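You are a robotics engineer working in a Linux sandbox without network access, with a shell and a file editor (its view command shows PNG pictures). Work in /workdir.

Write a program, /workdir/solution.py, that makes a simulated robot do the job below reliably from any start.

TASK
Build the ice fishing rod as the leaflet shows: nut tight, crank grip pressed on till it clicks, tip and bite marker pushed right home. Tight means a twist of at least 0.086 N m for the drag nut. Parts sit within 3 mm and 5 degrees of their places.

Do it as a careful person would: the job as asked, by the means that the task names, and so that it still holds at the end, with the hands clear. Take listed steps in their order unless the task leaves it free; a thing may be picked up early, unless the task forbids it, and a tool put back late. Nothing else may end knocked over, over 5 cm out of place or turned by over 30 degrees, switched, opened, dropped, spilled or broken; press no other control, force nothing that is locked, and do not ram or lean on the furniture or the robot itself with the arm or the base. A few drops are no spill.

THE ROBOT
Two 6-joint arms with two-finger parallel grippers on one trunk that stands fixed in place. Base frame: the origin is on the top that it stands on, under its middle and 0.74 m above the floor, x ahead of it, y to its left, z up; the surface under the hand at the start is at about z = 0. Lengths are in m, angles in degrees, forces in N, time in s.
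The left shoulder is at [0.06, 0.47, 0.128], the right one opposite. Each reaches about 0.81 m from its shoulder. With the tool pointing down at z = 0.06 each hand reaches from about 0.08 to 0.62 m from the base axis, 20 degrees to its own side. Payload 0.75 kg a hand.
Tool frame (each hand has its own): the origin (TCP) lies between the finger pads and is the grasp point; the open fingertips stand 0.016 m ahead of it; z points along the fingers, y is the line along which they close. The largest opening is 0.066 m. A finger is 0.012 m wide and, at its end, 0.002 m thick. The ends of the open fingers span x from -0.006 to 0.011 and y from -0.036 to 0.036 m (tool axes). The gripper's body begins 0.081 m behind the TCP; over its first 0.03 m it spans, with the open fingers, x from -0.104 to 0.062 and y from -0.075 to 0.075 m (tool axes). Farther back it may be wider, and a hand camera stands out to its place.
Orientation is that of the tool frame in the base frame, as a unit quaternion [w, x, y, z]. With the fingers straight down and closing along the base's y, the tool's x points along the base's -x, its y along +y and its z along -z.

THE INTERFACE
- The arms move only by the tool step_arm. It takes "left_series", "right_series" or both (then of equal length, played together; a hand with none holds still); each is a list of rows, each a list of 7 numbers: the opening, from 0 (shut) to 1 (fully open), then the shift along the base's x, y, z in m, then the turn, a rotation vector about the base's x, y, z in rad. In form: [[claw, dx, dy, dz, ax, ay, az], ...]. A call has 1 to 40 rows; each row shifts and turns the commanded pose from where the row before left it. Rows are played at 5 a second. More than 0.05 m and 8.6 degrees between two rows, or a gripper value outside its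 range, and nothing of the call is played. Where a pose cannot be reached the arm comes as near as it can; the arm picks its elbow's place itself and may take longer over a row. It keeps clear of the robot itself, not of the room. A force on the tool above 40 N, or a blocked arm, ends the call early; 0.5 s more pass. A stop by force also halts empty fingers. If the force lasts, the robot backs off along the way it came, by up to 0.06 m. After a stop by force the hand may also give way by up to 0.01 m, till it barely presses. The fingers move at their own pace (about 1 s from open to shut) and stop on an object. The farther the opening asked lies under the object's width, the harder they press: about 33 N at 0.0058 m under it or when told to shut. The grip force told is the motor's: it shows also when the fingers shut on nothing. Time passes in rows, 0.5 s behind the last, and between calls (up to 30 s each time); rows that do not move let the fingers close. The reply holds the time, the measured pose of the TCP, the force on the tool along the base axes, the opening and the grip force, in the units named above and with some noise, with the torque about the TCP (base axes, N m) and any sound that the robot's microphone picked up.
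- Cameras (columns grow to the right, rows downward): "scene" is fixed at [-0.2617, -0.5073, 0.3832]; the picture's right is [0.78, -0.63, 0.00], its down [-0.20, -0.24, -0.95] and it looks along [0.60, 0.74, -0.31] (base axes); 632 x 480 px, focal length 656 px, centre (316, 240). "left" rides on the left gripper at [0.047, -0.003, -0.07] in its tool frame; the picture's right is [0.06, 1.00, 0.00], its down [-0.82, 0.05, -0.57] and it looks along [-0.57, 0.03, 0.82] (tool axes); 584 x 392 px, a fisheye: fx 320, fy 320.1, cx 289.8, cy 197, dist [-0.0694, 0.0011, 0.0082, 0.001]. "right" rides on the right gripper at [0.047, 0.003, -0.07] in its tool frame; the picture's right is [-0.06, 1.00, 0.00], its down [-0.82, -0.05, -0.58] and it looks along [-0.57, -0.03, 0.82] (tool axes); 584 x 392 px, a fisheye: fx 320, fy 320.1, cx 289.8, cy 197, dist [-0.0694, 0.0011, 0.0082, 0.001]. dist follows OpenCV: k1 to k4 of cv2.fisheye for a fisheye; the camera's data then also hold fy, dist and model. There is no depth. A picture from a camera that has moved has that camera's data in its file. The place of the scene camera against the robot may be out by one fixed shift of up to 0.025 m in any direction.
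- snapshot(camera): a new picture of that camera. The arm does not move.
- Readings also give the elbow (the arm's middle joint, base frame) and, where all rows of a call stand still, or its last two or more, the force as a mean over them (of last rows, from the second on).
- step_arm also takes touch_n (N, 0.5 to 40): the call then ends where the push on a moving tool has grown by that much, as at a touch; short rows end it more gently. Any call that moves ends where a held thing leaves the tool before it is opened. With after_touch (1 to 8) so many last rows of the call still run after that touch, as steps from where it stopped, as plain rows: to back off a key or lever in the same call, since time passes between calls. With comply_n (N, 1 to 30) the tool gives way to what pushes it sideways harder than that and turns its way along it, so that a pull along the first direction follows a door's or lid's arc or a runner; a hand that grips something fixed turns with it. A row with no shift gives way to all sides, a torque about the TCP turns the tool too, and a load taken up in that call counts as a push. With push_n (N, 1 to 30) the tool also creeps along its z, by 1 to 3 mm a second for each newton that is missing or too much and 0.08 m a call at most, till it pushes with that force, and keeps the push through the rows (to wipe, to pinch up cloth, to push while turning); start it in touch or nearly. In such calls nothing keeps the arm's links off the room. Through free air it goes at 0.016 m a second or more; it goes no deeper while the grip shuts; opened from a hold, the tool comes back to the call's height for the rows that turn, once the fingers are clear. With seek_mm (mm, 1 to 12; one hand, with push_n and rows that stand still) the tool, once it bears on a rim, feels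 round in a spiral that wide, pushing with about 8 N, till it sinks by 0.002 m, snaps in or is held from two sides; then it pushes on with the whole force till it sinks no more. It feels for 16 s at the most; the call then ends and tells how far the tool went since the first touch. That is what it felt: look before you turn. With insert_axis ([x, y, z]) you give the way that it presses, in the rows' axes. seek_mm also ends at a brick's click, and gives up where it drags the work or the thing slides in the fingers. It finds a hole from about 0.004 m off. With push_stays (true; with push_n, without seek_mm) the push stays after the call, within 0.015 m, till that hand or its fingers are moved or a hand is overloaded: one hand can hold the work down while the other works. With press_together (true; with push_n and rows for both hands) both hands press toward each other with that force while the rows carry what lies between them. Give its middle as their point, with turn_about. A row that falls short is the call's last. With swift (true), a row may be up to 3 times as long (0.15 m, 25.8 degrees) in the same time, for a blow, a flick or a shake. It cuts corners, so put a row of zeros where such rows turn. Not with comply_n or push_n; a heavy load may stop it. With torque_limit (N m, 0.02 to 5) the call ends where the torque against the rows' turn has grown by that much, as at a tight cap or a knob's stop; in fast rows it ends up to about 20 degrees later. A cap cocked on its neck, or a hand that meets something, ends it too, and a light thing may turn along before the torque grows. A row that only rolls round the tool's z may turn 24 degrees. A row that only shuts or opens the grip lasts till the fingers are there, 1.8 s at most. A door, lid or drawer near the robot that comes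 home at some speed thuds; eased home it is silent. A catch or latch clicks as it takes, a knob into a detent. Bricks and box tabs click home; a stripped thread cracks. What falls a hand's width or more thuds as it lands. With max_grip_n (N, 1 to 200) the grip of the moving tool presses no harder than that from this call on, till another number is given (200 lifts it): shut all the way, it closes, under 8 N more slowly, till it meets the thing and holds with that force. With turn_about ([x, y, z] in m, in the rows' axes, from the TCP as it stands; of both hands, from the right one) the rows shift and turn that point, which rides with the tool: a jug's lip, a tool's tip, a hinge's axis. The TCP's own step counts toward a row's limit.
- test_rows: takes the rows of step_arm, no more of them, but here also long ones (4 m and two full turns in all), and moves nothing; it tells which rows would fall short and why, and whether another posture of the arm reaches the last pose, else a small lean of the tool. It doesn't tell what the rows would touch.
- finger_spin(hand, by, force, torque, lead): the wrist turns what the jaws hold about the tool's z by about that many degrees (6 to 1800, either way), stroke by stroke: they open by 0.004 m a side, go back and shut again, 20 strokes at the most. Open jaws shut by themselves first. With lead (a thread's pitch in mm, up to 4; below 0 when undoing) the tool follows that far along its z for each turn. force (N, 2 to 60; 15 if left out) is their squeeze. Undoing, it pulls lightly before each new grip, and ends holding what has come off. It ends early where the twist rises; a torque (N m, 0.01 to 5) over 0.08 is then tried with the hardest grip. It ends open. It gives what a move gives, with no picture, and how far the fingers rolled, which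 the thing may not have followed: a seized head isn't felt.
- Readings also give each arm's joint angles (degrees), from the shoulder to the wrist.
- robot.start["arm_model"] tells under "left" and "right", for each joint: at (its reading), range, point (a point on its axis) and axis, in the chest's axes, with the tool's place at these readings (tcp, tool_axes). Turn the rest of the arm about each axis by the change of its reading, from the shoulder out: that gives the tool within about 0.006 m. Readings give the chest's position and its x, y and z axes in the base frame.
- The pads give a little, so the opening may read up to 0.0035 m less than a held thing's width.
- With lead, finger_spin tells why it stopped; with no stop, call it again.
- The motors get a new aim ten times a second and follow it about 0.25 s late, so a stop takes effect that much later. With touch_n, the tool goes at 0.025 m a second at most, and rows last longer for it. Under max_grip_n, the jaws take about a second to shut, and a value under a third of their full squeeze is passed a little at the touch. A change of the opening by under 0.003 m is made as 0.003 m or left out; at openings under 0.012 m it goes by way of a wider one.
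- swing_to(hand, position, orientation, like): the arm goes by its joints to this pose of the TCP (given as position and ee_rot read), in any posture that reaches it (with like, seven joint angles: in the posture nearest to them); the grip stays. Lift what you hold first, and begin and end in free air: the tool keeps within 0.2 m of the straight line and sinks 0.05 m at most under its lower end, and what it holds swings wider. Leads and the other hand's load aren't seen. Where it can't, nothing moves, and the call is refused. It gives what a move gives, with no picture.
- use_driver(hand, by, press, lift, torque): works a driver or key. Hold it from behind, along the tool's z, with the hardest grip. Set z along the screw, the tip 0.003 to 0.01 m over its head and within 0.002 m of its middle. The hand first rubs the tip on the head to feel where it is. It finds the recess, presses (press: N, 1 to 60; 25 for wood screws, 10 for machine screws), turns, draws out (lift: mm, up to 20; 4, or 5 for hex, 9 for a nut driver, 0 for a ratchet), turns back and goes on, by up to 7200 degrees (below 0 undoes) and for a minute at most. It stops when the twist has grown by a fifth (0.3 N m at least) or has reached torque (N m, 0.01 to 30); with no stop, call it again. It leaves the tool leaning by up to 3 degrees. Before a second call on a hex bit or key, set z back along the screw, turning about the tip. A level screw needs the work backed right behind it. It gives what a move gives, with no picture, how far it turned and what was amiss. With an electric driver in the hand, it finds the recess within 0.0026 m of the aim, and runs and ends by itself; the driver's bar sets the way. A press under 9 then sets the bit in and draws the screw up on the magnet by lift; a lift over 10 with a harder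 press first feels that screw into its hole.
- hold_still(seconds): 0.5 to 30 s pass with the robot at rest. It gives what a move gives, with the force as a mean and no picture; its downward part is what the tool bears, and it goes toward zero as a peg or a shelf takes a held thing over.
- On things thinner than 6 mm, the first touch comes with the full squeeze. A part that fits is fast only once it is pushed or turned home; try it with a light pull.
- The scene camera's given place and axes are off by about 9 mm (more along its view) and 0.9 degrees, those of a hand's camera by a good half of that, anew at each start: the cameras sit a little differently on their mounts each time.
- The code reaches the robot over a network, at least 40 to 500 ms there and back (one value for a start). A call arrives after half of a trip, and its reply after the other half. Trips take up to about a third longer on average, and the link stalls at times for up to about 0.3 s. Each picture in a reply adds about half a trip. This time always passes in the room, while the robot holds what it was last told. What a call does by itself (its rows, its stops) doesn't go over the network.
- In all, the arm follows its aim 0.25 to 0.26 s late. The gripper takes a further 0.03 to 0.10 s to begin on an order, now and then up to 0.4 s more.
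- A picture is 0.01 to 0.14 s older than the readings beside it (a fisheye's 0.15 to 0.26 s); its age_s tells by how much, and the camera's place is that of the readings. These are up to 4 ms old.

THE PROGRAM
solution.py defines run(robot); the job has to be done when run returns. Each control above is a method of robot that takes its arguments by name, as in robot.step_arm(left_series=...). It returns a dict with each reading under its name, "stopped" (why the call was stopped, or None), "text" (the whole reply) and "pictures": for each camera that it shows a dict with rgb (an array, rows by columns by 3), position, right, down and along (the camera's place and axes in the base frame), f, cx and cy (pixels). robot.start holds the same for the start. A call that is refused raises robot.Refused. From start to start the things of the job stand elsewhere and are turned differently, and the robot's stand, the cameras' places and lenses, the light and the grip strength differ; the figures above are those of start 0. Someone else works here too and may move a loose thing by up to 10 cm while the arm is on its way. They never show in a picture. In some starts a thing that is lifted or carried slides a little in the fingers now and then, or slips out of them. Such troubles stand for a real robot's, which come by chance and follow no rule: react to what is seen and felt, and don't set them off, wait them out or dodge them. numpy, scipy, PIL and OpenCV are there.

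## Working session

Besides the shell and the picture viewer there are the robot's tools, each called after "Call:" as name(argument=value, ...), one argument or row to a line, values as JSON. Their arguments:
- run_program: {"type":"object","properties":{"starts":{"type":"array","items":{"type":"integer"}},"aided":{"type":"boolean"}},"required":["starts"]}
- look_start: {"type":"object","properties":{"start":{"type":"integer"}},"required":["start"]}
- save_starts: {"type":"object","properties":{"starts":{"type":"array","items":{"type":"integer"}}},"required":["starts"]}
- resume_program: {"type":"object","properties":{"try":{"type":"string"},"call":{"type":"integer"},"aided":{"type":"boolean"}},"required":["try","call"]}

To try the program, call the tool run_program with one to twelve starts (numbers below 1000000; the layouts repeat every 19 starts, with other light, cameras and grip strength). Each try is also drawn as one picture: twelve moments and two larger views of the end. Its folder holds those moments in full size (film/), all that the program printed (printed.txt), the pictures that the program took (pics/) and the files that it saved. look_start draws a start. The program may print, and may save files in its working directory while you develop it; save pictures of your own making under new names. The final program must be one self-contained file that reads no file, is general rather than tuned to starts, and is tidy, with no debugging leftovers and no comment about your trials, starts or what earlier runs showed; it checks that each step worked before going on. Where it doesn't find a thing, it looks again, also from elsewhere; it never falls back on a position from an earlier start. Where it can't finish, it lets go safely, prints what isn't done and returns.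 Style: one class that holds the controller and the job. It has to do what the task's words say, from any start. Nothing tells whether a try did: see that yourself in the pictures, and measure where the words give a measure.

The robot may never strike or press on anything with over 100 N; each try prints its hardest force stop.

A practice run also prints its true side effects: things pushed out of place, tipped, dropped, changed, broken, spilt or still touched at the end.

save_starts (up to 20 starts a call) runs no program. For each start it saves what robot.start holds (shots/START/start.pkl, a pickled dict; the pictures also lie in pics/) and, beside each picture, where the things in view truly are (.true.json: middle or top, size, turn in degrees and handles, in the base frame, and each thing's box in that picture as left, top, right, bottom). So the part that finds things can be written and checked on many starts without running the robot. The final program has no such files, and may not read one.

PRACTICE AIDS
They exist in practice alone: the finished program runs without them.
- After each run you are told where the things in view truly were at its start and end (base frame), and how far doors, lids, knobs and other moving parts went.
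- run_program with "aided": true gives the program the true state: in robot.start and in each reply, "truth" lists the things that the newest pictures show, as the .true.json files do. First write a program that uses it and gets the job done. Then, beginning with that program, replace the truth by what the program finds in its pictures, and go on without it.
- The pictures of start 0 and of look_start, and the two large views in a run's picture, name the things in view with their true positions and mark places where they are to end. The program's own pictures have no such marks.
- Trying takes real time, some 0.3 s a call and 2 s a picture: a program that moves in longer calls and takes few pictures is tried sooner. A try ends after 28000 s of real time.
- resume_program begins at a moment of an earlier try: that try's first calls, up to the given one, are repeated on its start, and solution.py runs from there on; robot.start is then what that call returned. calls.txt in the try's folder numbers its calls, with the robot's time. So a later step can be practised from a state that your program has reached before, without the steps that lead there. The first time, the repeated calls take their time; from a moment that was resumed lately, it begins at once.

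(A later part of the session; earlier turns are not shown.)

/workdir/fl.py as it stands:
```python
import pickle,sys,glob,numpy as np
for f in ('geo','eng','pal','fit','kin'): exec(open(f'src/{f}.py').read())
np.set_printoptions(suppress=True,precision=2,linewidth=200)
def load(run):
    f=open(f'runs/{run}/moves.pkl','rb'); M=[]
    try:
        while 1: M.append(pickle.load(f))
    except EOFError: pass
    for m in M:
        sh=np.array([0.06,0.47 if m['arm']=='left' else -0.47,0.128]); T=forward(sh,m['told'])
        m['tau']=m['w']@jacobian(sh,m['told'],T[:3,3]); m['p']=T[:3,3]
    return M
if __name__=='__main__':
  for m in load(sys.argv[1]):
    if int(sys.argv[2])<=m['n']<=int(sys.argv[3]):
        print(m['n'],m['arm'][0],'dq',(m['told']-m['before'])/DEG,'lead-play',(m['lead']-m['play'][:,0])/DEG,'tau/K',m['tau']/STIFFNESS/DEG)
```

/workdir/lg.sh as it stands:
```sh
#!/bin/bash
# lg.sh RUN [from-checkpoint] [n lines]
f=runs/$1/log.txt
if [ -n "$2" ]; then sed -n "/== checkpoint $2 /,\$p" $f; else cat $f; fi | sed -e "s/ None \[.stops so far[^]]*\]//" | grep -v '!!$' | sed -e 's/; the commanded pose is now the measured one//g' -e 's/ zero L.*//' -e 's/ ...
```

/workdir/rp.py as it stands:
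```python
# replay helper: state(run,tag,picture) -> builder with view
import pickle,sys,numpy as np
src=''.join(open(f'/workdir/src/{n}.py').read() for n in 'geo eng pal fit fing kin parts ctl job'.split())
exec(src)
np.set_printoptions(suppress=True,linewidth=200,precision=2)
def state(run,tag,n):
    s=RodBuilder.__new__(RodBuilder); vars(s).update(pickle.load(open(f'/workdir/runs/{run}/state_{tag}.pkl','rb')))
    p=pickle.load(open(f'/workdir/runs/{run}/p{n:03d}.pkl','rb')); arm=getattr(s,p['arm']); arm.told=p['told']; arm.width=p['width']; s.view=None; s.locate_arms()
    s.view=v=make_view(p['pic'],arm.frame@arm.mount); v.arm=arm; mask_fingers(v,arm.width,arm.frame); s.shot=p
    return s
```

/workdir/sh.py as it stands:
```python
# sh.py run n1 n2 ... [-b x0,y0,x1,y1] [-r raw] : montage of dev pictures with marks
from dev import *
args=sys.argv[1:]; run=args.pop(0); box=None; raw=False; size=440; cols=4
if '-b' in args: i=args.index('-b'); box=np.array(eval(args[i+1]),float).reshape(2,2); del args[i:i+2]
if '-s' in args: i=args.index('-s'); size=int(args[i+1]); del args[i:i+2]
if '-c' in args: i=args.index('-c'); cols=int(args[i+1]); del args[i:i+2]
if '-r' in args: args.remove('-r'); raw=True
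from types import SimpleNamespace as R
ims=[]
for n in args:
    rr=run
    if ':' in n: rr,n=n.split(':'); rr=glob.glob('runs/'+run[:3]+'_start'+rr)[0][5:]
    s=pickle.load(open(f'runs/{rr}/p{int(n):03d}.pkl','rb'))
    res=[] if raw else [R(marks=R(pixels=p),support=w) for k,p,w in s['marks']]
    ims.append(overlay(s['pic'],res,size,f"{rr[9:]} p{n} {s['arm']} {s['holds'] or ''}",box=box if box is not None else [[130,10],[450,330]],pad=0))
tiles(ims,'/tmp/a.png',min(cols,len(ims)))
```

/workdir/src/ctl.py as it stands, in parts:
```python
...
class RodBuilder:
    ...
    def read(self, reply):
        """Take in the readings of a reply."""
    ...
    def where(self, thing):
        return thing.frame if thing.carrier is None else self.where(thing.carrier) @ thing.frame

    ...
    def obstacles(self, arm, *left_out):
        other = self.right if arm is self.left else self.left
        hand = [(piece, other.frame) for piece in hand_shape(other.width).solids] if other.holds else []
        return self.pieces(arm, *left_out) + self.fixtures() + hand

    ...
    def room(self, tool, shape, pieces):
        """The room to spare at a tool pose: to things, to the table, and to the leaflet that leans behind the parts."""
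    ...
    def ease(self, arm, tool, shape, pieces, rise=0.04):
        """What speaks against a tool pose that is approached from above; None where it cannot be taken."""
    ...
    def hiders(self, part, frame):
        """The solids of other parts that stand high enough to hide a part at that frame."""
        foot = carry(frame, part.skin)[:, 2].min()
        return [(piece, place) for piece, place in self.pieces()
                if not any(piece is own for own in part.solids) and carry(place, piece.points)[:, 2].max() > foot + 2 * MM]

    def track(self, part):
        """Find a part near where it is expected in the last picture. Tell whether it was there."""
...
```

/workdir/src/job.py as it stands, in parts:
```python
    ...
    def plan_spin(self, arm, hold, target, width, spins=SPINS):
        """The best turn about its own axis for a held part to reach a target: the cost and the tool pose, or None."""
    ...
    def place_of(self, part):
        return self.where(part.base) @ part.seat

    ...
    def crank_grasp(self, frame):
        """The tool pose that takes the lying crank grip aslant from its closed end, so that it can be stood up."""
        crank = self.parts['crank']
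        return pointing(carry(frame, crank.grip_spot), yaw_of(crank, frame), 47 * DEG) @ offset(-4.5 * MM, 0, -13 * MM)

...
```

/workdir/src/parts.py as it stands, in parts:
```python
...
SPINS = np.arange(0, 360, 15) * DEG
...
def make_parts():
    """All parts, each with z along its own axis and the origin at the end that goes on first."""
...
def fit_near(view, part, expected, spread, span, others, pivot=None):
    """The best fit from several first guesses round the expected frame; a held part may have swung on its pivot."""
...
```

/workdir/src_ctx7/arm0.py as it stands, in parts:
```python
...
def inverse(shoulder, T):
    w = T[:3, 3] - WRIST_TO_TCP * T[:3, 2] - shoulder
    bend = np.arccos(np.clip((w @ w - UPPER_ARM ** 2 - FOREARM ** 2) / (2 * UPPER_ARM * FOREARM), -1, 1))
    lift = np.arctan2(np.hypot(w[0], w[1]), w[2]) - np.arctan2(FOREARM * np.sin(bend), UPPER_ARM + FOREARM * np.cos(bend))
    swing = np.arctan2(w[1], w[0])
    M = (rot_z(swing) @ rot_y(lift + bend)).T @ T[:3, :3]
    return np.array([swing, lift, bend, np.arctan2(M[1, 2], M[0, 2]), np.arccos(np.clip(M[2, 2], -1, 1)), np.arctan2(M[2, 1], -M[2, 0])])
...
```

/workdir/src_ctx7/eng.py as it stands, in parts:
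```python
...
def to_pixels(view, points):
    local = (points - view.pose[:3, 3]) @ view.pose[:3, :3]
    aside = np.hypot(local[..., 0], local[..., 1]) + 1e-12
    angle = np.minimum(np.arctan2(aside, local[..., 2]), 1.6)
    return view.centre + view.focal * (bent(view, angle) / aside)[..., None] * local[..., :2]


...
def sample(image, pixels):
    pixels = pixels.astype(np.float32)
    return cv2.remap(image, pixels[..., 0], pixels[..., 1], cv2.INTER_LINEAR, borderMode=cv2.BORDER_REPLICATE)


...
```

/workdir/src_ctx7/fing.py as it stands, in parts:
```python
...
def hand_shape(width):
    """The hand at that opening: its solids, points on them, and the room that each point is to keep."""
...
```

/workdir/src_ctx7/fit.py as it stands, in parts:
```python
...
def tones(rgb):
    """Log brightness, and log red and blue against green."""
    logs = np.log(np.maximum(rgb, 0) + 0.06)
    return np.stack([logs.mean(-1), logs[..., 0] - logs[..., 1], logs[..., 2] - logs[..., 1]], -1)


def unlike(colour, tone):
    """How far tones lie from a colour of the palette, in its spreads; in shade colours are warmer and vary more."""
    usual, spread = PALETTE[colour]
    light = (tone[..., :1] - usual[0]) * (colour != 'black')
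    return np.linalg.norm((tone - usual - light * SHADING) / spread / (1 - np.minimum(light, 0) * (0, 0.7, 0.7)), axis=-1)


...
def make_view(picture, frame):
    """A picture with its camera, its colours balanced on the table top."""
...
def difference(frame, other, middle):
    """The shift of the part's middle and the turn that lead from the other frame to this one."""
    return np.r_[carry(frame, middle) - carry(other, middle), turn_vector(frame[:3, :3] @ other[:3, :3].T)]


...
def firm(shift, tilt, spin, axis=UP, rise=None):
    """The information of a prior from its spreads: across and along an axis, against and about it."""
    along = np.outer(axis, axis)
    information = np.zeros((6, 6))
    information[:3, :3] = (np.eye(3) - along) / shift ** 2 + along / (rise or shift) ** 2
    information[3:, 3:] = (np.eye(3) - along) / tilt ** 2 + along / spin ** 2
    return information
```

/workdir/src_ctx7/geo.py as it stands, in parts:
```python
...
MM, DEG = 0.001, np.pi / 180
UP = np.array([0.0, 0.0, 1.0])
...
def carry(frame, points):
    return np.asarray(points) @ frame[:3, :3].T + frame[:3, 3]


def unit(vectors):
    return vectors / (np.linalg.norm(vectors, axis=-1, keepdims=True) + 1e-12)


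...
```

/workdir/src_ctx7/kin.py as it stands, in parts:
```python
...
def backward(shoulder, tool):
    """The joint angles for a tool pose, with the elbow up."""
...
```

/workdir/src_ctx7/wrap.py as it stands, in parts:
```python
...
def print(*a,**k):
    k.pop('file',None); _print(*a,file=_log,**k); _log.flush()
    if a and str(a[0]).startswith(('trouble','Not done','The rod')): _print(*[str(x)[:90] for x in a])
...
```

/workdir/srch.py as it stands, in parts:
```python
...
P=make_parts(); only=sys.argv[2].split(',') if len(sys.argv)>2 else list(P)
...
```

```bash
cd /workdir && ./lg.sh 033_start24 nut 150 170 | grep -A58 -m1 'feed crank' | grep -v 'track spool\|track handle'
```

```text
 feed crank grip left 8.5 at [-1. 0.6 0. ] [-0.1, -2.4, 8.2]
 feed crank grip left 0.1 at [ 0.8 0.6 -8.4] [-2.4, 9.1, 3.7]
 [532] jaws left 18 -> 17.7 force 0.1
 [535] p79 track crank ok 0.87/1.00 s1 err [-2.2 -2.1 -0.1] on handle [23. 0.1 14.9] axis [ 0.3 0.7 57.3]
 [539] p80 track crank ok 0.82/1.00 s1 err [-2.5 -1.8 0.2] on handle [23. 0.1 15.3] axis [ 0.6 0.8 57.3]
 [540] jaws left 0 -> 0.0 force 23.5
 press 20 [-1.3, 5.6, 7.8] [ 0.1 -1.7 0.9] False
 press 27 [1.6, -2.1, 12.5] [ 0.2 -1.9 0.9] False
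 press 34 [2.6, -9.5, 21.1] [ 0.1 -3.9 2. ] False
 press 41 [3.2, -8.9, 23.4] [-0. -3.9 2.1] False
 press 48 [2.1, -8.3, 25.9] [-0.1 -4.1 2. ] False
 press 55 [3.0, -10.6, 33.2] [ 0. -4. 2.] False
trouble: the crank grip has not clicked
== checkpoint r557 call 557 t 758.3
 [560] jaws left 10 -> 9.9 force 0.2
 [569] p82 track crank ok 0.78/1.00 s0 err [-2.6 -1.6 2.9] on handle [24. 0.4 17.8] axis [-1.8 -1. 57.3]
 [573] p83 track crank ok 0.87/1.00 s3 err [-2.6 -1.1 1.3] on handle [23.6 -0.1 16.3] axis [-0.8 0.1 57.3]
 [574] jaws left 0 -> 0.0 force 23.7
 press 20 [6.1, -13.9, 15.0] [-0.9 1.9 1.6] False
 press 27 [3.7, -9.5, 14.6] [-0.8 2.4 1.7] False
 press 34 [4.9, -12.3, 19.8] [-0.3 3.9 2.4] False
 press 41 [2.9, -6.1, 19.4] [-0.4 3.8 2.4] False
 press 48 [6.6, -16.1, 27.7] [-0.4 3.8 2.4] False
 press 55 [4.9, -7.0, 28.7] [-0.3 3.5 2.5] False
 [590] step_arm !! stopped in row 1 (left hand): the force on the tool passed its limit at 40 N (the readings are from after the stop) ['stops so far: 1, the hardest at 4
trouble: the crank grip has not clicked
== checkpoint r592 call 592 t 795.9
 [595] jaws left 10 -> 9.9 force 0.0
 [604] p85 track crank ok 0.74/1.00 s1 err [-2.9 -2. 2.8] on handle [23.5 1. 17.7] axis [ 0.1 -1.7 57.3]
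 [608] p86 track crank ok 0.84/1.00 s3 err [-3. -1.3 1.1] on handle [23.4 0.3 16. ] axis [ 0.4 -0.3 57.3]
 [609] jaws left 0 -> 0.0 force 22.4
 press 20 [-1.5, 1.9, 7.8] [-1.3 -2.1 1.4] False
 press 27 [-1.0, 1.4, 10.6] [-1.2 -2.2 1.4] False
 press 34 [3.3, -9.7, 18.2] [-1.3 -2.2 1.5] False
 press 41 [-1.2, -1.5, 17.3] [-1.3 -2.5 1.6] False
 [623] step_arm !! None ['heard: snap', 'stops so far: 1, the hardest at 40 N']
 press 48 [2.2, -8.3, 21.1] [-1.2 -2.9 2.6] True
 TRUE crank ([0.228, 0.023, 0.038], [0.025, 0.05], 'yaw', -165.0, 'tilt', 0)
== checkpoint crank call 625 t 832.2
 [629] p87 track tip ok 0.93/0.49 s0 err [-0.7 -1.7 0. ] yaw -0.1
 [632] p88 track tip ok 0.92/0.48 s0 err [-0.6 -1.7 0. ] yaw -0.0
 [636] p89 track tip ok 0.90/0.46 s0 err [-0.6 -1.5 0. ] yaw -0.0
 before grip tip [ 3.5 -0.4 12. ]
 [640] jaws right 0 -> 12.4 force 30.2
 [643] p90 track tip ok 0.93/0.35 s0 err [-1. -1.3 1.8] yaw 0.0 in hand [ 4.2 0. 12. ] axis [57.3 -0.3 -0.1]
 [657] jaws left 0 -> 26.0 force 30.8
 [662] p92 track tip ok 0.82/0.36 s0 err [ 0.2 -3.3 1.2] yaw 0.4 in hand [ 4.2 0. 12. ] axis [57.3 -0.1 0.2]
 [670] p93 track tip ok 0.80/0.35 s0 err [-0.2 -2.7 0.6] yaw 0.4 in hand [ 4.2 -0. 12. ] axis [57.3 -0.1 0.5]
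```

```bash
cd /workdir && cat > t1.py <<'EOF'
from fl import *
for run,a,b in (('033_start24',545,556),('033_start24',580,590),('033_start24',616,623),('033_start37',451,459)):
    print(run)
    for m in load(run):
        if a<=m['n']<=b: print(m['n'],'p',m['p']/MM,'dq',(m['told']-m['before'])[:5]/DEG,'lead',m['lead'][:5]/DEG,'tau',m['tau'][:5].round(1),m['w'][2])
    print(m['told']/DEG)
EOF
python t1.py; grep -h 'press .*True' runs/03[123]_*/log.txt | awk '{printf "%s/%s ", $2,$5}'
```

```text
033_start24
545 p [226.5  14.3  69.8] dq [-0.03  0.17 -0.01  0.01 -0.56] lead [ 0.16  1.39 -0.76 -0.22 -0.08] tau [ 0.3 -0.1  2.4  0.1  2.2] 2.1
546 p [226.   13.5  69.4] dq [-0.11  0.07 -0.04  0.07 -0.13] lead [ 0.29  1.42 -0.63 -0.29 -0.01] tau [ 0.1 -0.1  1.8 -0.   1.7] 1.9
547 p [225.3  13.9  66.6] dq [-0.06  0.33 -0.01  0.    0.09] lead [ 0.34  1.12 -0.59 -0.3   0.26] tau [0.3 1.2 4.3 0.  2.6] -1.3
548 p [224.8  13.6  66.4] dq [ 0.08 -0.03  0.08 -0.37 -0.15] lead [ 0.28  1.32  0.68  0.07 -0.54] tau [ 0.3 -4.7 -3.4  0.2 -0.3] 9.9
549 p [225.6  13.8  66.4] dq [-0.03 -0.03  0.06  0.34 -0.1 ] lead [ 0.32  1.37  0.66  0.12 -0.52] tau [-0.4 -5.8 -4.  -0.3 -0.1] 12.5
550 p [224.9  13.7  66.4] dq [-0.08 -0.03  0.04 -0.   -0.02] lead [ 0.08  1.4   0.55 -0.03  0.02] tau [ 0.3 -3.8 -0.9  0.1  0.7] 7.8
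551 p [224.8  13.7  66.4] dq [-0.03  0.1  -0.17  0.04  0.23] lead [ 0.11  1.79  0.93 -0.07 -0.21] tau [ 0.4 -6.2 -4.4  0.2 -0.6] 12.5
552 p [222.8  13.1  65.3] dq [-0.21  0.01  0.2  -0.1  -0.27] lead [0.32 2.26 0.93 0.01 0.06] tau [ -0.3 -10.3  -8.5   0.   -1.6] 21.1
553 p [222.8  13.   65.2] dq [-0.    0.02 -0.02  0.   -0.  ] lead [0.32 2.72 1.16 0.02 0.06] tau [  0.  -11.4  -9.    0.1  -1.5] 23.4
554 p [222.7  12.9  65.2] dq [ 0.02 -0.03  0.05 -0.1  -0.08] lead [0.29 3.23 1.32 0.11 0.15] tau [ -0.3 -13.   -9.9  -0.1  -1.7] 25.9
555 p [222.7  13.   65.2] dq [ 0.   -0.02  0.03  0.   -0.01] lead [0.29 3.73 1.49 0.12 0.16] tau [ -0.3 -16.3 -12.4  -0.1  -1.9] 33.2
556 p [222.7  12.9  66.7] dq [-0.06  0.07 -0.42  0.13  0.57] lead [ 0.06 -0.07  0.42 -0.13 -0.57] tau [-0.6  2.4  4.3 -0.3  2. ] -4.2
[ 14.33 -19.42 103.52   2.21  96.13  16.16]
033_start24
580 p [226.3  15.5  69.3] dq [-0.01  0.19 -0.03  0.   -0.16] lead [-0.13  1.3  -0.77  0.    0.37] tau [-0.   1.5  4.9 -0.1  3.1] -1.1
581 p [228.7  14.9  66.5] dq [ 0.03  0.76 -0.71  0.54  0.45] lead [-0.31  0.99 -0.33  0.16  0.26] tau [ 0.5  1.8  5.7 -0.1  3.4] -2.1
582 p [227.6  14.   67. ] dq [-0.23 -0.23  0.3   0.19 -0.5 ] lead [-0.1  -1.13  0.63 -0.53 -0.31] tau [ 0.1 -0.8 -5.5  0.2 -3.6] -0.2
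583 p [227.8  14.2  66.6] dq [ 0.13 -0.21  0.42 -0.24 -0.54] lead [-0.22  1.54  0.21 -0.32  0.26] tau [ 0.2 -6.  -5.8  0.3 -1.6] 11.7
584 p [228.6  14.2  66.4] dq [ 0.02  0.05 -0.04  0.17 -0.03] lead [-0.02  1.33  0.63 -0.27  0.04] tau [ 0.5 -7.7 -8.3  0.4 -2.6] 15.0
585 p [229.1  14.4  66.3] dq [ 0.13  0.02 -0.03 -0.17  0.03] lead [-0.15  1.79  0.87 -0.15  0.01] tau [ 0.1 -7.7 -7.2  0.3 -2.1] 14.6
586 p [230.4  15.3  65.6] dq [ 0.24 -0.18  0.44 -0.14 -0.5 ] lead [-0.39  2.45  0.63 -0.04  0.51] tau [  0.2 -10.2  -9.4   0.4  -2.5] 19.8
587 p [230.3  15.2  65.6] dq [-0.01  0.01 -0.01 -0.   -0.01] lead [-0.37  2.93  0.85 -0.05  0.53] tau [  0.3 -10.2  -8.    0.4  -1.8] 19.4
588 p [230.3  15.2  65.6] dq [0. 0. 0. 0. 0.] lead [-0.37  3.41  1.06 -0.09  0.53] tau [  0.2 -14.1 -12.8   0.5  -3.2] 27.7
589 p [230.   15.2  65.5] dq [-0.03 -0.01  0.04  0.   -0.03] lead [-0.34  3.9   1.23 -0.12  0.56] tau [  1.  -14.8 -11.1   0.7  -2.2] 28.7
590 p [230.2  15.1  66.5] dq [-0.01 -0.1  -0.03  0.07  0.04] lead [0. 0. 0. 0. 0.] tau [-0.1 -0.9 -1.1  0.  -0.3] 2.0
[ 14.33 -19.42 103.52   2.21  96.13  16.16]
033_start24
616 p [226.8  15.9  67.9] dq [-0.06  0.04  0.39  0.6  -0.05] lead [-0.24  1.3   0.26  0.19 -0.4 ] tau [ 0.6 -2.7 -2.7  0.2 -0.8] 5.3
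617 p [224.2  13.1  66.6] dq [-0.28  0.31 -0.27 -0.29 -0.21] lead [ 0.04  1.14 -0.31 -0.22 -0.54] tau [0.4 1.5 5.2 0.2 3.3] -1.1
618 p [225.1  12.1  66.3] dq [-0.02  0.07 -0.05  0.21 -0.3 ] lead [ 0.46  1.09  0.84  0.24 -0.43] tau [-1.6 -6.5 -8.  -0.5 -2.9] 12.2
619 p [224.7  12.5  66.3] dq [ 0.01 -0.14  0.23 -0.1  -0.16] lead [-0.01  1.52  0.36  0.02  0.14] tau [-0.4 -4.  -2.  -0.1  0. ] 7.8
620 p [224.6  12.6  66.3] dq [ 0.02  0.04 -0.07 -0.07  0.13] lead [-0.03  1.96  0.64  0.06  0.01] tau [-0.3 -5.4 -2.9  0.  -0. ] 10.6
621 p [224.6  12.5  66.2] dq [-0.    0.02 -0.02  0.   -0.  ] lead [-0.02  2.42  0.87  0.04  0.01] tau [-0.1 -9.1 -7.9  0.2 -1.7] 18.2
622 p [224.3  12.4  66.1] dq [ 0.   -0.04  0.08 -0.1  -0.11] lead [-0.02  2.94  0.99  0.12  0.11] tau [-0.8 -8.8 -5.6 -0.1 -0.5] 17.3
623 p [223.9  12.4  65.1] dq [-0.08  0.08  0.06  0.1  -0.08] lead [0.06 3.34 1.13 0.   0.19] tau [ -0.3 -10.6  -8.4  -0.   -1.5] 21.1
[ 14.33 -19.42 103.52   2.21  96.13  16.16]
033_start37
451 p [219.5  18.8  68.8] dq [ 0.03  0.21  0.35  0.   -0.15] lead [ 0.14  1.25  0.2  -0.09 -0.12] tau [-0.1 -2.4 -2.  -0.1 -0.3] 5.2
452 p [219.6  17.3  69.3] dq [-0.02 -0.24  0.31 -0.07 -0.8 ] lead [ 0.18 -1.24  0.65 -0.06 -0.44] tau [ 0.1 -0.8 -5.3  0.1 -3.5] 0.0
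453 p [219.5  17.5  69.3] dq [-0.03 -0.1   0.18  0.07 -0.17] lead [ 0.2  -1.14  0.45 -0.11 -0.22] tau [-0.4 -0.9 -5.1 -0.1 -3.3] 0.3
454 p [219.   19.5  66.5] dq [ 0.05  0.13  0.35 -0.07  0.03] lead [-0.05  1.24  0.25  0.04 -0.03] tau [-0.1 -5.5 -5.7 -0.  -1.7] 10.8
455 p [218.9  19.5  66.3] dq [-0.01  0.01  0.03  0.   -0.04] lead [-0.04  1.7   0.42  0.04 -0.  ] tau [ 0.  -8.3 -8.1  0.  -2.1] 16.7
456 p [218.9  19.6  66.3] dq [ 0.   -0.02  0.03 -0.   -0.01] lead [-0.04  2.2   0.6   0.03  0.01] tau [-0.4 -7.3 -6.1 -0.2 -1.5] 14.0
457 p [218.9  19.7  66.2] dq [-0.02 -0.07  0.14  0.07 -0.17] lead [-0.02  2.75  0.66 -0.04  0.17] tau [  0.1 -10.1  -8.4   0.   -2. ] 19.5
458 p [217.   19.4  65.8] dq [-0.17  0.09 -0.06 -0.14  0.17] lead [0.15 3.14 0.93 0.08 0.01] tau [ -0.9 -11.3  -9.2  -0.2  -1.7] 23.1
459 p [216.7  19.4  65.7] dq [-0.06 -0.07  0.14  0.07 -0.17] lead [0.22 3.68 0.99 0.02 0.16] tau [ -0.1 -15.2 -12.9  -0.   -2.7] 30.6
[ 16.26 -19.74 104.09  -0.69  94.89  15.17]
55/24.2] 41/20.3] 48/28.6] 48/24.9] 20/9.0] 41/17.2] 48/23.6] 55/24.5] 34/13.2] 34/13.9] 34/20.7] 20/14.8] 41/22.3] 41/17.6] 41/20.3] 48/21.1] 34/21.3] 34/16.0] 41/24.6] 
```

```bash
cd /workdir && cat > t1.py <<'EOF'
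import rp,re; from rp import *
_f=rp.fit
def f(view,part,frame,prior,*a,**k):
    r=_f(view,part,frame,prior,*a,**k); print('   fit',round(r.score,2),round(getattr(r,'seen',0),2),difference(frame,prior,part.middle)[:3]/MM,difference(r.frame,prior,part.middle)[:3]/MM); return r
rp.fit=f
for run,tag in (('033_start32','r186'),('033_start22','r205'),('033_start22','r248')):
    t=open(f'runs/{run}/log.txt').read().split('checkpoint '+tag)[0]
    n=max(int(x) for x in re.findall(r'p(\d+) track',t)); print('\n'.join(l[:150] for l in t.split('\n')[-7:-2]))
    s=state(run,tag,n); b=s.parts['brass']; print(run,n,s.parts['spool'].frame[:3,3]/MM,b.frame[:3,3]/MM); print(s.track(b))
EOF
python t1.py
```

```text
  [169] p30 track handle ok 0.76/0.58 s1 err [1.3 3.7 0.1] yaw -0.1
   feed brass washer left -0.3 at [  0.1   0.2 -15.3] [-0.2, 2.7, 5.6]
  [183] jaws right 27 -> 27.1 force 0.5
  [186] p31 track handle ok 0.76/0.57 s1 err [1.6 4.2 0.1] yaw 0.0
  [186] p31 track brass FAIL 0.39/1.00 s0 err [ 1.6  4.2 -0.6] on handle [ 0.  -0.  24.4] axis [-0.  -0.  57.3] TRUE z [0.025, 0.027] tilt 0
033_start32 31 [-0.44  0.44 10.93] [ 0.  -0.  24.4]
   fit 0.39 1.0 [ 0. -0. -0.] [-0.99  0.46 -2.8 ]
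   fit 0.39 1.0 [ 0. -0. -0.] [-0.98  0.46 -2.8 ]
   fit 0.39 1.0 [0. 0. 0.] [-0.99  0.46 -2.81]
   fit 0.39 1.0 [ 0. -0. -0.] [-0.9   0.33 -2.39]
   fit 0.39 1.0 [ 0. -0. -0.] [-0.89  0.33 -2.37]
False
  [186] p31 track brass ok 0.93/1.00 s1 err [ 2.7  0.9 -0.4] on handle [-0.7 -0.2 24.4] axis [ 0.1 -0.8 57.3] TRUE z [0.025, 0.028] tilt 3
  [194] p32 track handle ok 0.87/0.77 s1 err [3.3 1.1 0.2] yaw 1.3
  [201] jaws left 0 -> 23.1 force 3.9
  [202] jaws left 29 -> 28.9 force 0.1
  [205] p33 track handle ok 0.87/0.79 s1 err [3.6 1.  0.2] yaw 1.4
033_start22 33 [ 0.    0.54 10.92] [-0.72 -0.24 24.34]
   fit 0.48 1.0 [-0.74  1.29  0.16] [-2.31  0.57 -2.77]
   fit 0.48 1.0 [-0.74  1.29  0.16] [-2.32  0.57 -2.79]
   fit 0.48 1.0 [0. 0. 0.] [-2.31  0.57 -2.77]
   fit 0.48 1.0 [-0.23  1.03 -0.02] [-2.31  0.56 -2.72]
   fit 0.48 1.0 [-0.23  1.03 -0.02] [-2.27  0.58 -2.61]
True
  [235] p37 track brass ok 0.92/1.00 s0 err [2.1 1.1 0.4] on handle [-1.8 -0.6 25.1] axis [ 0.1 -2.5 57.2] TRUE z [0.025, 0.028] tilt 3
  [239] p38 track handle ok 0.85/0.78 s0 err [3.  0.5 0.3] yaw 1.3
  [244] jaws left 0 -> 20.7 force 4.9
  [245] jaws left 27 -> 26.5 force 0.0
  [248] p39 track handle ok 0.85/0.76 s1 err [3.2 1.  0.3] yaw 1.4
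033_start22 39 [ 0.    0.54 10.92] [-1.08 -2.36 22.55]
   fit 0.0 0 [ 0.16 -0.61  0.01] [-0.46 -0.32 -1.16]
   fit 0.0 0 [ 0.16 -0.61  0.01] [-0.67 -0.34 -1.44]
   fit 0.0 0 [0. 0. 0.] [-0.81 -0.4  -1.7 ]
   fit 0.0 0 [ 0.31 -1.19  0.02] [-1.39 -0.91 -3.63]
   fit 0.0 0 [ 0.31 -1.19  0.02] [-1.34 -0.83 -3.42]
False
```

```bash
cd /workdir && cat > t2.py <<'EOF'
import re; from rp import *
for run,tag in (('033_start21','r384'),('033_start22','r507'),('033_start24','r445')):
    t=open(f'runs/{run}/log.txt').read().split('checkpoint '+tag)[0]
    n=max(int(x) for x in re.findall(r'p(\d+) track',t))
    for k in range(n-6,n+1):
        p=pickle.load(open(f'runs/{run}/p{k:03d}.pkl','rb')); F=p['frames']['crank']; e=carry(inverse(F),(p['tool']@p['mount'])[:3,3]); print('  ',k,F[:3,3]*1e3,F[:3,2],'sight',round(unit(e-UP*.025*(e[2]>0))[2],2),round(np.linalg.norm(e),3))
    s=state(run,tag,n); c=s.parts['crank']; g=s.crank_grasp(c.frame); print(run)
    for a in s.arms: print('  ',a.name,s.ease(a,g,hand_shape(.027),s.obstacles(a,c)),s.room(g,hand_shape(.027),s.obstacles(a,c)),backward(a.shoulder,g)/DEG,s.plan_spin(a,inverse(g)@c.frame,s.place_of(c),c.width+6*MM,SPINS[::2]) is not None)
EOF
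python t2.py
```

```text
   52 [312.1  501.32   5.02] [-0.29 -0.96  0.05] sight -0.19 0.127
   53 [312.01 501.22   5.36] [-0.29 -0.96  0.05] sight -0.24 0.102
   54 [311.39 500.18  35.74] [-0.29 -0.96  0.04] sight -0.28 0.091
   55 [123.4  -67.76  10.5 ] [ 0.51 -0.86  0.  ] sight -0.2 0.135
   56 [123.36 -68.25   4.65] [ 0.51 -0.86 -0.02] sight 0.24 0.178
   57 [122.68 -67.73   3.65] [ 0.52 -0.86 -0.  ] sight 0.9 0.139
   58 [122.68 -67.73   3.65] [ 0.52 -0.86 -0.  ] sight 0.25 0.178
033_start21
   left None -0.026875467077029647 [-103.42   80.61   14.25   45.79   96.03 -102.41] True
   right None -0.026875467077029647 [111.41  36.2  101.63 -45.78  71.21 138.87] True
   66 [292.7  231.41   8.78] [-0.86 -0.5   0.05] sight 0.32 0.13
   67 [290.97 231.26  13.68] [-0.79 -0.52 -0.32] sight 0.38 0.11
   68 [290.49 228.36  46.03] [-0.76 -0.5  -0.42] sight 0.43 0.101
   69 [ 141.92 -133.6    10.5 ] [-0.87 -0.5   0.  ] sight 0.24 0.142
   70 [ 142.08 -132.14    7.78] [-0.87 -0.5   0.01] sight 0.27 0.179
   71 [ 141.94 -131.73    5.75] [-0.87 -0.5   0.01] sight 0.9 0.145
   72 [ 141.94 -131.73    5.75] [-0.87 -0.5   0.01] sight 0.25 0.183
033_start22
   left None -0.05855815498038069 [-100.42   66.06   43.13   45.87   85.37 -112.05] True
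   right None -0.05855815498038069 [104.77  38.34  97.28 -50.05  68.25 132.85] True
   57 [522.44 336.55   5.16] [-0.99 -0.12  0.01] sight -0.08 0.168
   58 [520.14 336.63   6.44] [-0.98 -0.17  0.04] sight -0.09 0.129
   59 [520.17 336.44   6.03] [-0.98 -0.18  0.06] sight -0.16 0.107
   60 [518.39 335.43  36.48] [-0.98 -0.17  0.05] sight -0.19 0.096
   61 [120.1   69.35  10.5 ] [0.53 0.85 0.  ] sight -0.06 0.143
   62 [118.9   70.68   4.82] [ 0.53  0.85 -0.  ] sight 0.24 0.185
   63 [118.65  70.94   4.28] [ 0.53  0.85 -0.02] sight 0.9 0.147
033_start24
   left None -0.048664799412391796 [ -91.77   56.79   61.53   22.18  103.49 -152.98] True
   right None -0.048664799412391796 [ 92.19  41.2   91.9  -78.41  24.73 102.04] True
```

```bash
cd /workdir && python sh.py 033_start32 31 22:31 22:33 22:39 -s 420 -b 220,170,380,330 -r && cp /tmp/a.png /tmp/b1.png && python sh.py 033_start22 66 68 69 71 -s 420 -b 200,170,400,370 -r && python -c "
import cv2,numpy as np
cv2.imwrite('/tmp/a.png',np.vstack([cv2.imread('/tmp/b1.png'),cv2.imread('/tmp/a.png')]))"; ./lg.sh 033_start22 spool 70 150 | sed -n 12,60p | grep -v 'track handle'
```

```text
 feed brass washer left 0.6 at [ -0.3 -0.3 -12.7] [1.6, -3.4, 5.0]
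 [183] jaws left 27 -> 26.9 force 0.2
 [186] p31 track brass ok 0.93/1.00 s1 err [ 2.7 0.9 -0.4] on handle [-0.7 -0.2 24.4] axis [ 0.1 -0.8 57.3] TRUE z [0.025, 0.028] tilt 3
 [201] jaws left 0 -> 23.1 force 3.9
 [202] jaws left 29 -> 28.9 force 0.1
trouble: the brass washer is not seen on the spindle
== checkpoint r205 call 205 t 222.5
 [216] p35 track brass ok 0.96/1.00 s0 err [2.7 1. 1.9] on handle [-1.4 -1. 26.7] axis [-0.2 -0.7 57.3] TRUE z [0.025, 0.028] tilt 3
 [231] jaws left 0 -> 21.8 force 6.1
 [232] jaws left 28 -> 27.2 force 0.1
 [235] p37 track brass ok 0.92/1.00 s0 err [2.1 1.1 0.4] on handle [-1.8 -0.6 25.1] axis [ 0.1 -2.5 57.2] TRUE z [0.025, 0.028] tilt 3
 [244] jaws left 0 -> 20.7 force 4.9
 [245] jaws left 27 -> 26.5 force 0.0
trouble: the brass washer is not seen on the spindle
== checkpoint r248 call 248 t 267.0
 [259] p41 track brass ok 0.93/1.00 s0 err [2.3 0.1 1.5] on handle [-1.3 -0.9 26.2] axis [-0.5 -0.6 57.3] TRUE z [0.025, 0.028] tilt 3
 [271] jaws left 0 -> 21.4 force 7.2
 [272] jaws left 27 -> 27.2 force 0.1
 [275] p43 track brass ok 0.93/1.00 s0 err [ 2.4 0.3 -0.7] on handle [ 0.4 0.5 24. ] axis [ 1.9 0.1 57.3] TRUE z [0.025, 0.027] tilt 0
 [289] jaws left 0 -> 20.7 force 4.8
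 [290] jaws left 27 -> 26.5 force 0.2
 [293] p45 track brass ok 0.92/1.00 s0 err [2.6 0.7 0.3] on handle [-0.2 0.3 25. ] axis [ 1.6 -1.2 57.3] TRUE z [0.025, 0.027] tilt 0
 TRUE brass ([0.192, 0.018, 0.026], [0.025, 0.027], 'yaw', -19.0, 'tilt', 0)
== checkpoint brass call 293 t 312.9
 [296] p46 track nut ok 0.80/1.00 s0 err [ 0.3 5.1 -0.1]
 [299] p47 track nut ok 0.82/1.00 s0 err [ 0.3 5. -0.2]
 [303] p48 track nut ok 0.78/1.00 s0 err [ 0.3 4.9 -0.2]
 before grip nut [-0.2 0.2 15.9]
 [306] jaws left 0 -> 23.1 force 32.8
 [309] p49 track nut ok 0.83/0.76 s2 err [ 0.5 5.3 -0.3] in hand [-0.6 -0.1 16.1] axis [ 1.1 0.4 -57.3]
 [313] p50 track nut ok 0.84/0.76 s1 err [2.5 0.9 1.6] in hand [-0.7 -0. 16.4] axis [ 1.1 0.3 -57.3]
 [319] p51 track nut ok 0.82/0.75 s0 err [1.9 0.6 1.3] in hand [-0.9 -0. 16.6] axis [ 1.1 0.3 -57.3]
```

View /tmp/a.png

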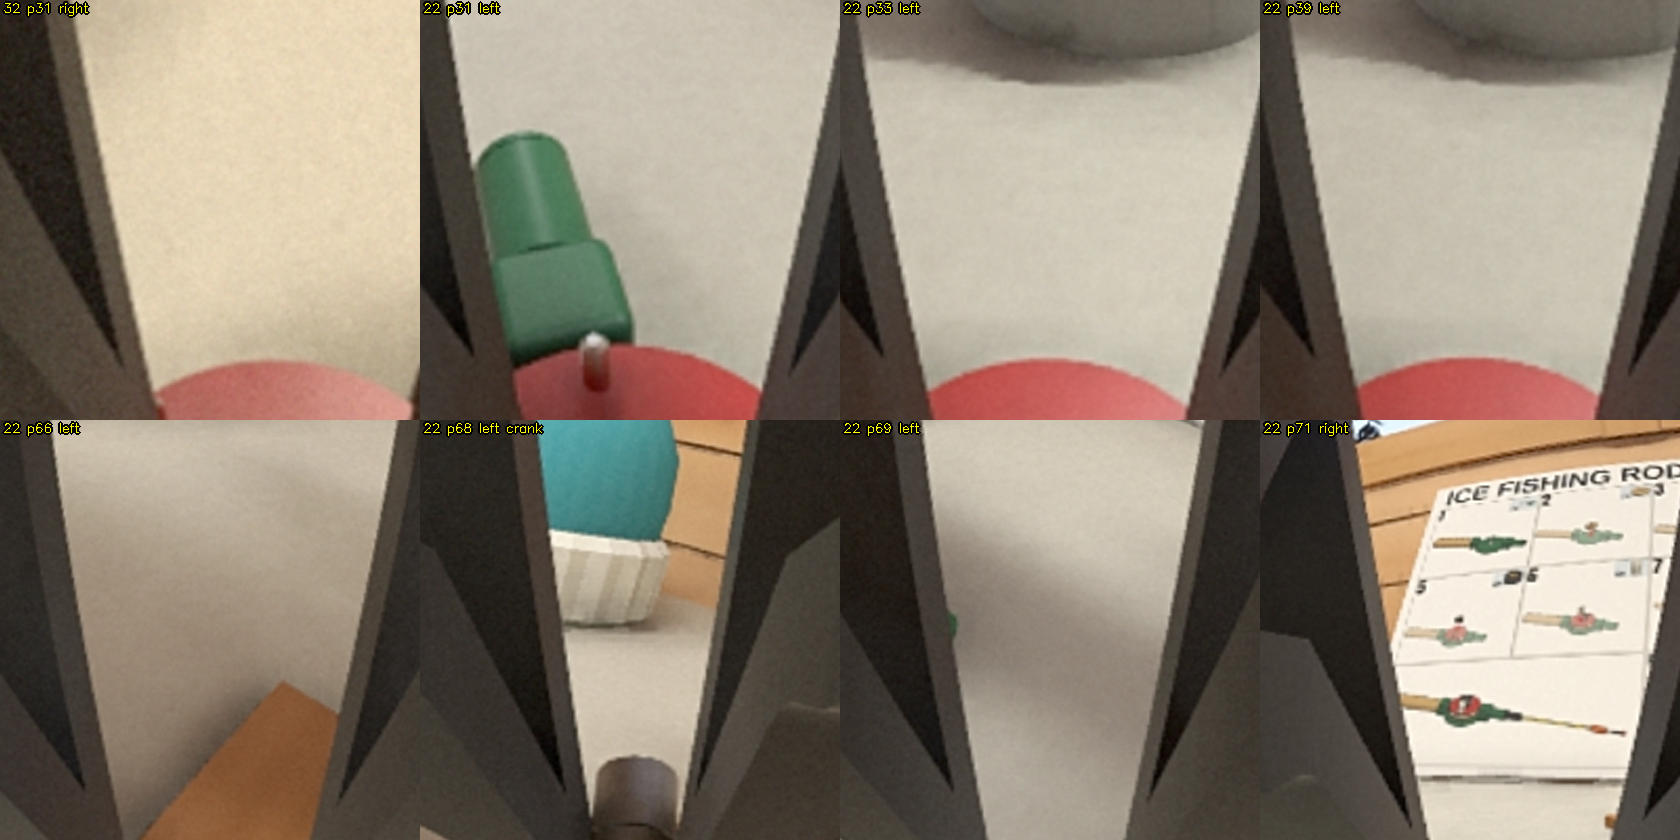

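```bash
cd /workdir && cat > cr.py <<'EOF'
# cr.py part half run:start:pic ... : crops centred on a part's estimated place
import sys; from rp import *
part,half=sys.argv[1],int(sys.argv[2]); ims=[]; P=make_parts()
for a in sys.argv[3:]:
    if ':' not in a: part=a; continue
    r,st,n=a.split(':'); p=pickle.load(open(f'runs/{r}_start{st}/p{int(n):03d}.pkl','rb'))
    v=make_view(p['pic'],p['tool']@p['mount']); c=to_pixels(v,carry(p['frames'][part],P[part].middle))
    im=cv2.resize(cv2.getRectSubPix(np.ascontiguousarray(p['pic']['rgb'][...,::-1]),(2*half,2*half),tuple(map(float,c))),(300,300),interpolation=cv2.INTER_CUBIC)
    cv2.putText(im,a,(3,14),0,.45,(0,255,255)); ims.append(im)
while len(ims)%4 and len(ims)>4: ims.append(0*ims[0])
cv2.imwrite('/tmp/a.png',np.vstack([np.hstack(ims[i:i+4]) for i in range(0,len(ims),4)]))
EOF
python cr.py brass 55 033:32:31 033:22:31 033:22:33 033:22:39 crank 033:22:66 033:22:67 033:22:69 033:22:71
```

```text
(no output)
```

View /tmp/a.png

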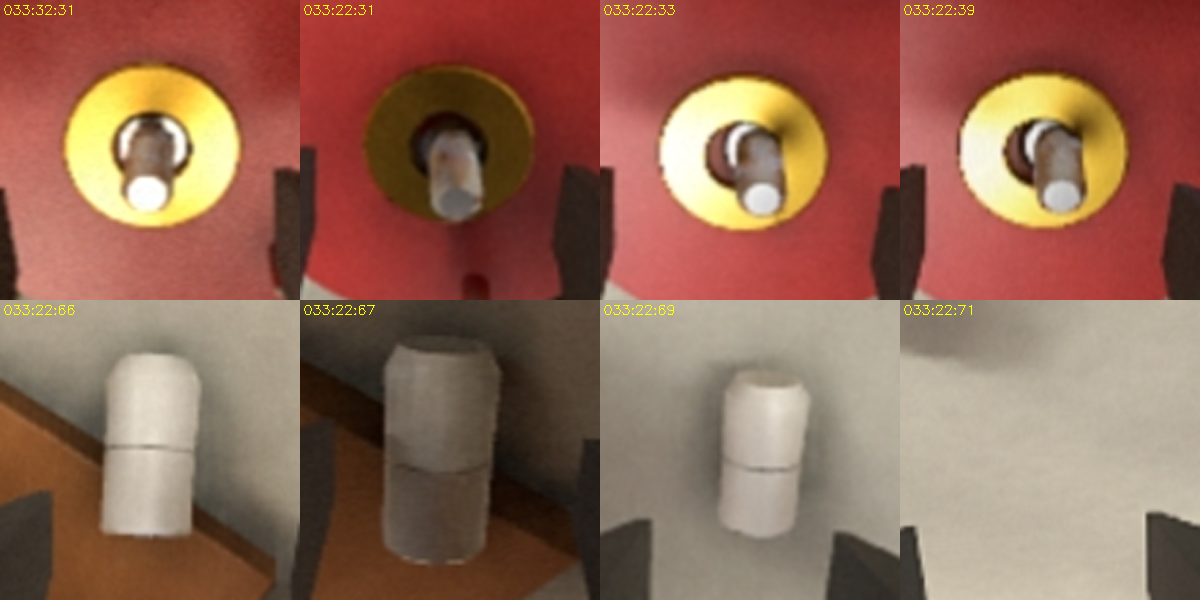

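```bash
cd /workdir && cat > t1.py <<'EOF'
import rp,re; from rp import *
for run,tag,n in (('033_start32','r186',31),('033_start22','r205',33),('032_start13','r185',32)):
    s=state(run,tag,n); b=s.parts['brass']; f=fit_near(s.view,b,s.where(b),np.linalg.inv(firm(2*MM,.05,.05)),12,s.hiders(b,s.where(b)))
    m=f.marks; own=m.inside=='brass'; t=tones(sample(s.view.rgb,(m.pixels-2.5*m.normals)[None])[0])[own]; o=tones(sample(s.view.rgb,(m.pixels+2.5*m.normals)[None])[0])[own]
    print(run,f.score,own.mean(),f.support[own].mean(),f.support[~own].mean()); print(np.c_[t,unlike('brass',t),unlike('brass',o),f.support[own]][::len(t)//9])
EOF
python t1.py; ./lg.sh 033_start22 nut 22 150 | tail -14; python sh.py 033_start22 70 71 72 -s 584 -b 0,0,584,392
```

```text
033_start32 0.3948708371733195 0.8888888888888888 0.4279533124498728 0.1302110349608936
[[ 0.31 -0.1  -0.09  5.04  6.09  0.01]
 [ 0.3  -0.1  -0.13  4.91  6.31  0.02]
 [ 0.28 -0.09 -0.17  4.65  5.94  0.02]
 [ 0.03  0.02 -0.7   2.17  5.6   0.98]
 [ 0.22 -0.09 -0.34  3.95  6.36  0.15]
 [ 0.31 -0.1  -0.09  5.08  6.05  0.01]
 [-0.04  0.08 -0.8   1.78  5.31  0.99]
 [-0.12  0.16 -0.82  1.49  4.79  0.96]
 [ 0.08 -0.02 -0.64  2.62  5.43  0.84]
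 [ 0.31 -0.1  -0.09  5.08  5.25  0.02]]
033_start22 0.4841890681255897 0.8531468531468531 0.5652312049020328 0.01337284494815861
[[ 0.38 -0.05 -0.02  5.15  5.54  0.01]
 [ 0.2  -0.   -0.47  2.84  8.29  0.67]
 [ 0.37 -0.05 -0.03  5.1   5.7   0.01]
 [-0.29  0.19 -0.83  1.17  6.49  0.99]
 [ 0.1   0.07 -0.62  2.02  8.41  0.99]
 [ 0.28 -0.03 -0.28  3.77  7.57  0.21]
 [ 0.3  -0.03 -0.2   4.16  5.69  0.09]
 [ 0.22 -0.01 -0.43  3.04  4.81  0.37]
 [-0.14  0.16 -0.84  1.49  8.74  1.  ]
 [-0.14  0.17 -0.83  1.46  8.62  0.99]]
032_start13 0.6233212572935412 0.8625954198473282 0.6346828821087704 0.5519955015090461
[[ 0.36 -0.04 -0.23  4.04  5.78  0.13]
 [ 0.32 -0.04 -0.35  3.51  6.04  0.31]
 [ 0.09  0.1  -0.69  1.83  6.5   1.  ]
 [ 0.24  0.   -0.48  2.74  5.8   0.75]
 [ 0.21  0.03 -0.53  2.48  6.44  0.89]
 [-0.06  0.17 -0.79  1.62  6.48  0.99]
 [ 0.29 -0.02 -0.39  3.24  4.79  0.46]
 [ 0.12  0.09 -0.66  1.9   5.83  1.  ]
 [ 0.21  0.02 -0.54  2.47  5.    0.9 ]
 [ 0.35 -0.04 -0.25  3.92  5.81  0.14]]
 [489] p68 track crank ok 0.73/0.63 s3 err [-0.8 2.2 -0.8] in hand [ 2.3 0.1 13.7] axis [57.3 -0.7 0. ]
 [493] jaws left 20 -> 19.0 force 0.1
 [496] p69 track crank ok 0.88/1.00 s0 err [ 4.2 -0.4 1.9]
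 [500] p70 track crank ok 0.87/1.00 s1 err [ 4.1 0. -0.1]
 [504] p71 track crank FAIL 0.19/1.00 s0 err [ 22.1 -58. -0.1]
 [507] p72 track crank FAIL 0.09/1.00 s0 err [ 22.1 -58. -0.1]
 [507] p72 track crank ok 0.92/0.95 s0 err [ 3.1 0.5 -0.8]
 [507] p72 search crank ok 0.92/0.95 s0 err [ 3.1 0.5 -0.8]
trouble: no grasp for the crank grip is within reach
== checkpoint r507 call 507 t 666.7
 [514] p73 track handle ok 0.86/0.69 s0 err [2. 1.7 0.1] yaw 0.3
 [518] p74 track spool ok 0.94/1.00 s0 err [ 1.7 1.6 -0.2] on handle [-0.1 0.6 10.7] axis [ 0.2 -0.6 57.3] TRUE z [0.011, 0.035] tilt 0
 [522] p75 track spool ok 0.93/1.00 s1 err [ 1.4 1.1 -0.2] on handle [-0.1 0.6 10.7] axis [ 0.1 -0.7 57.3] TRUE z [0.011, 0.035] tilt 0
 [527] p76 track handle ok 0.69/0.58 s1 err [1.3 1.6 0.1] yaw 0.3
```

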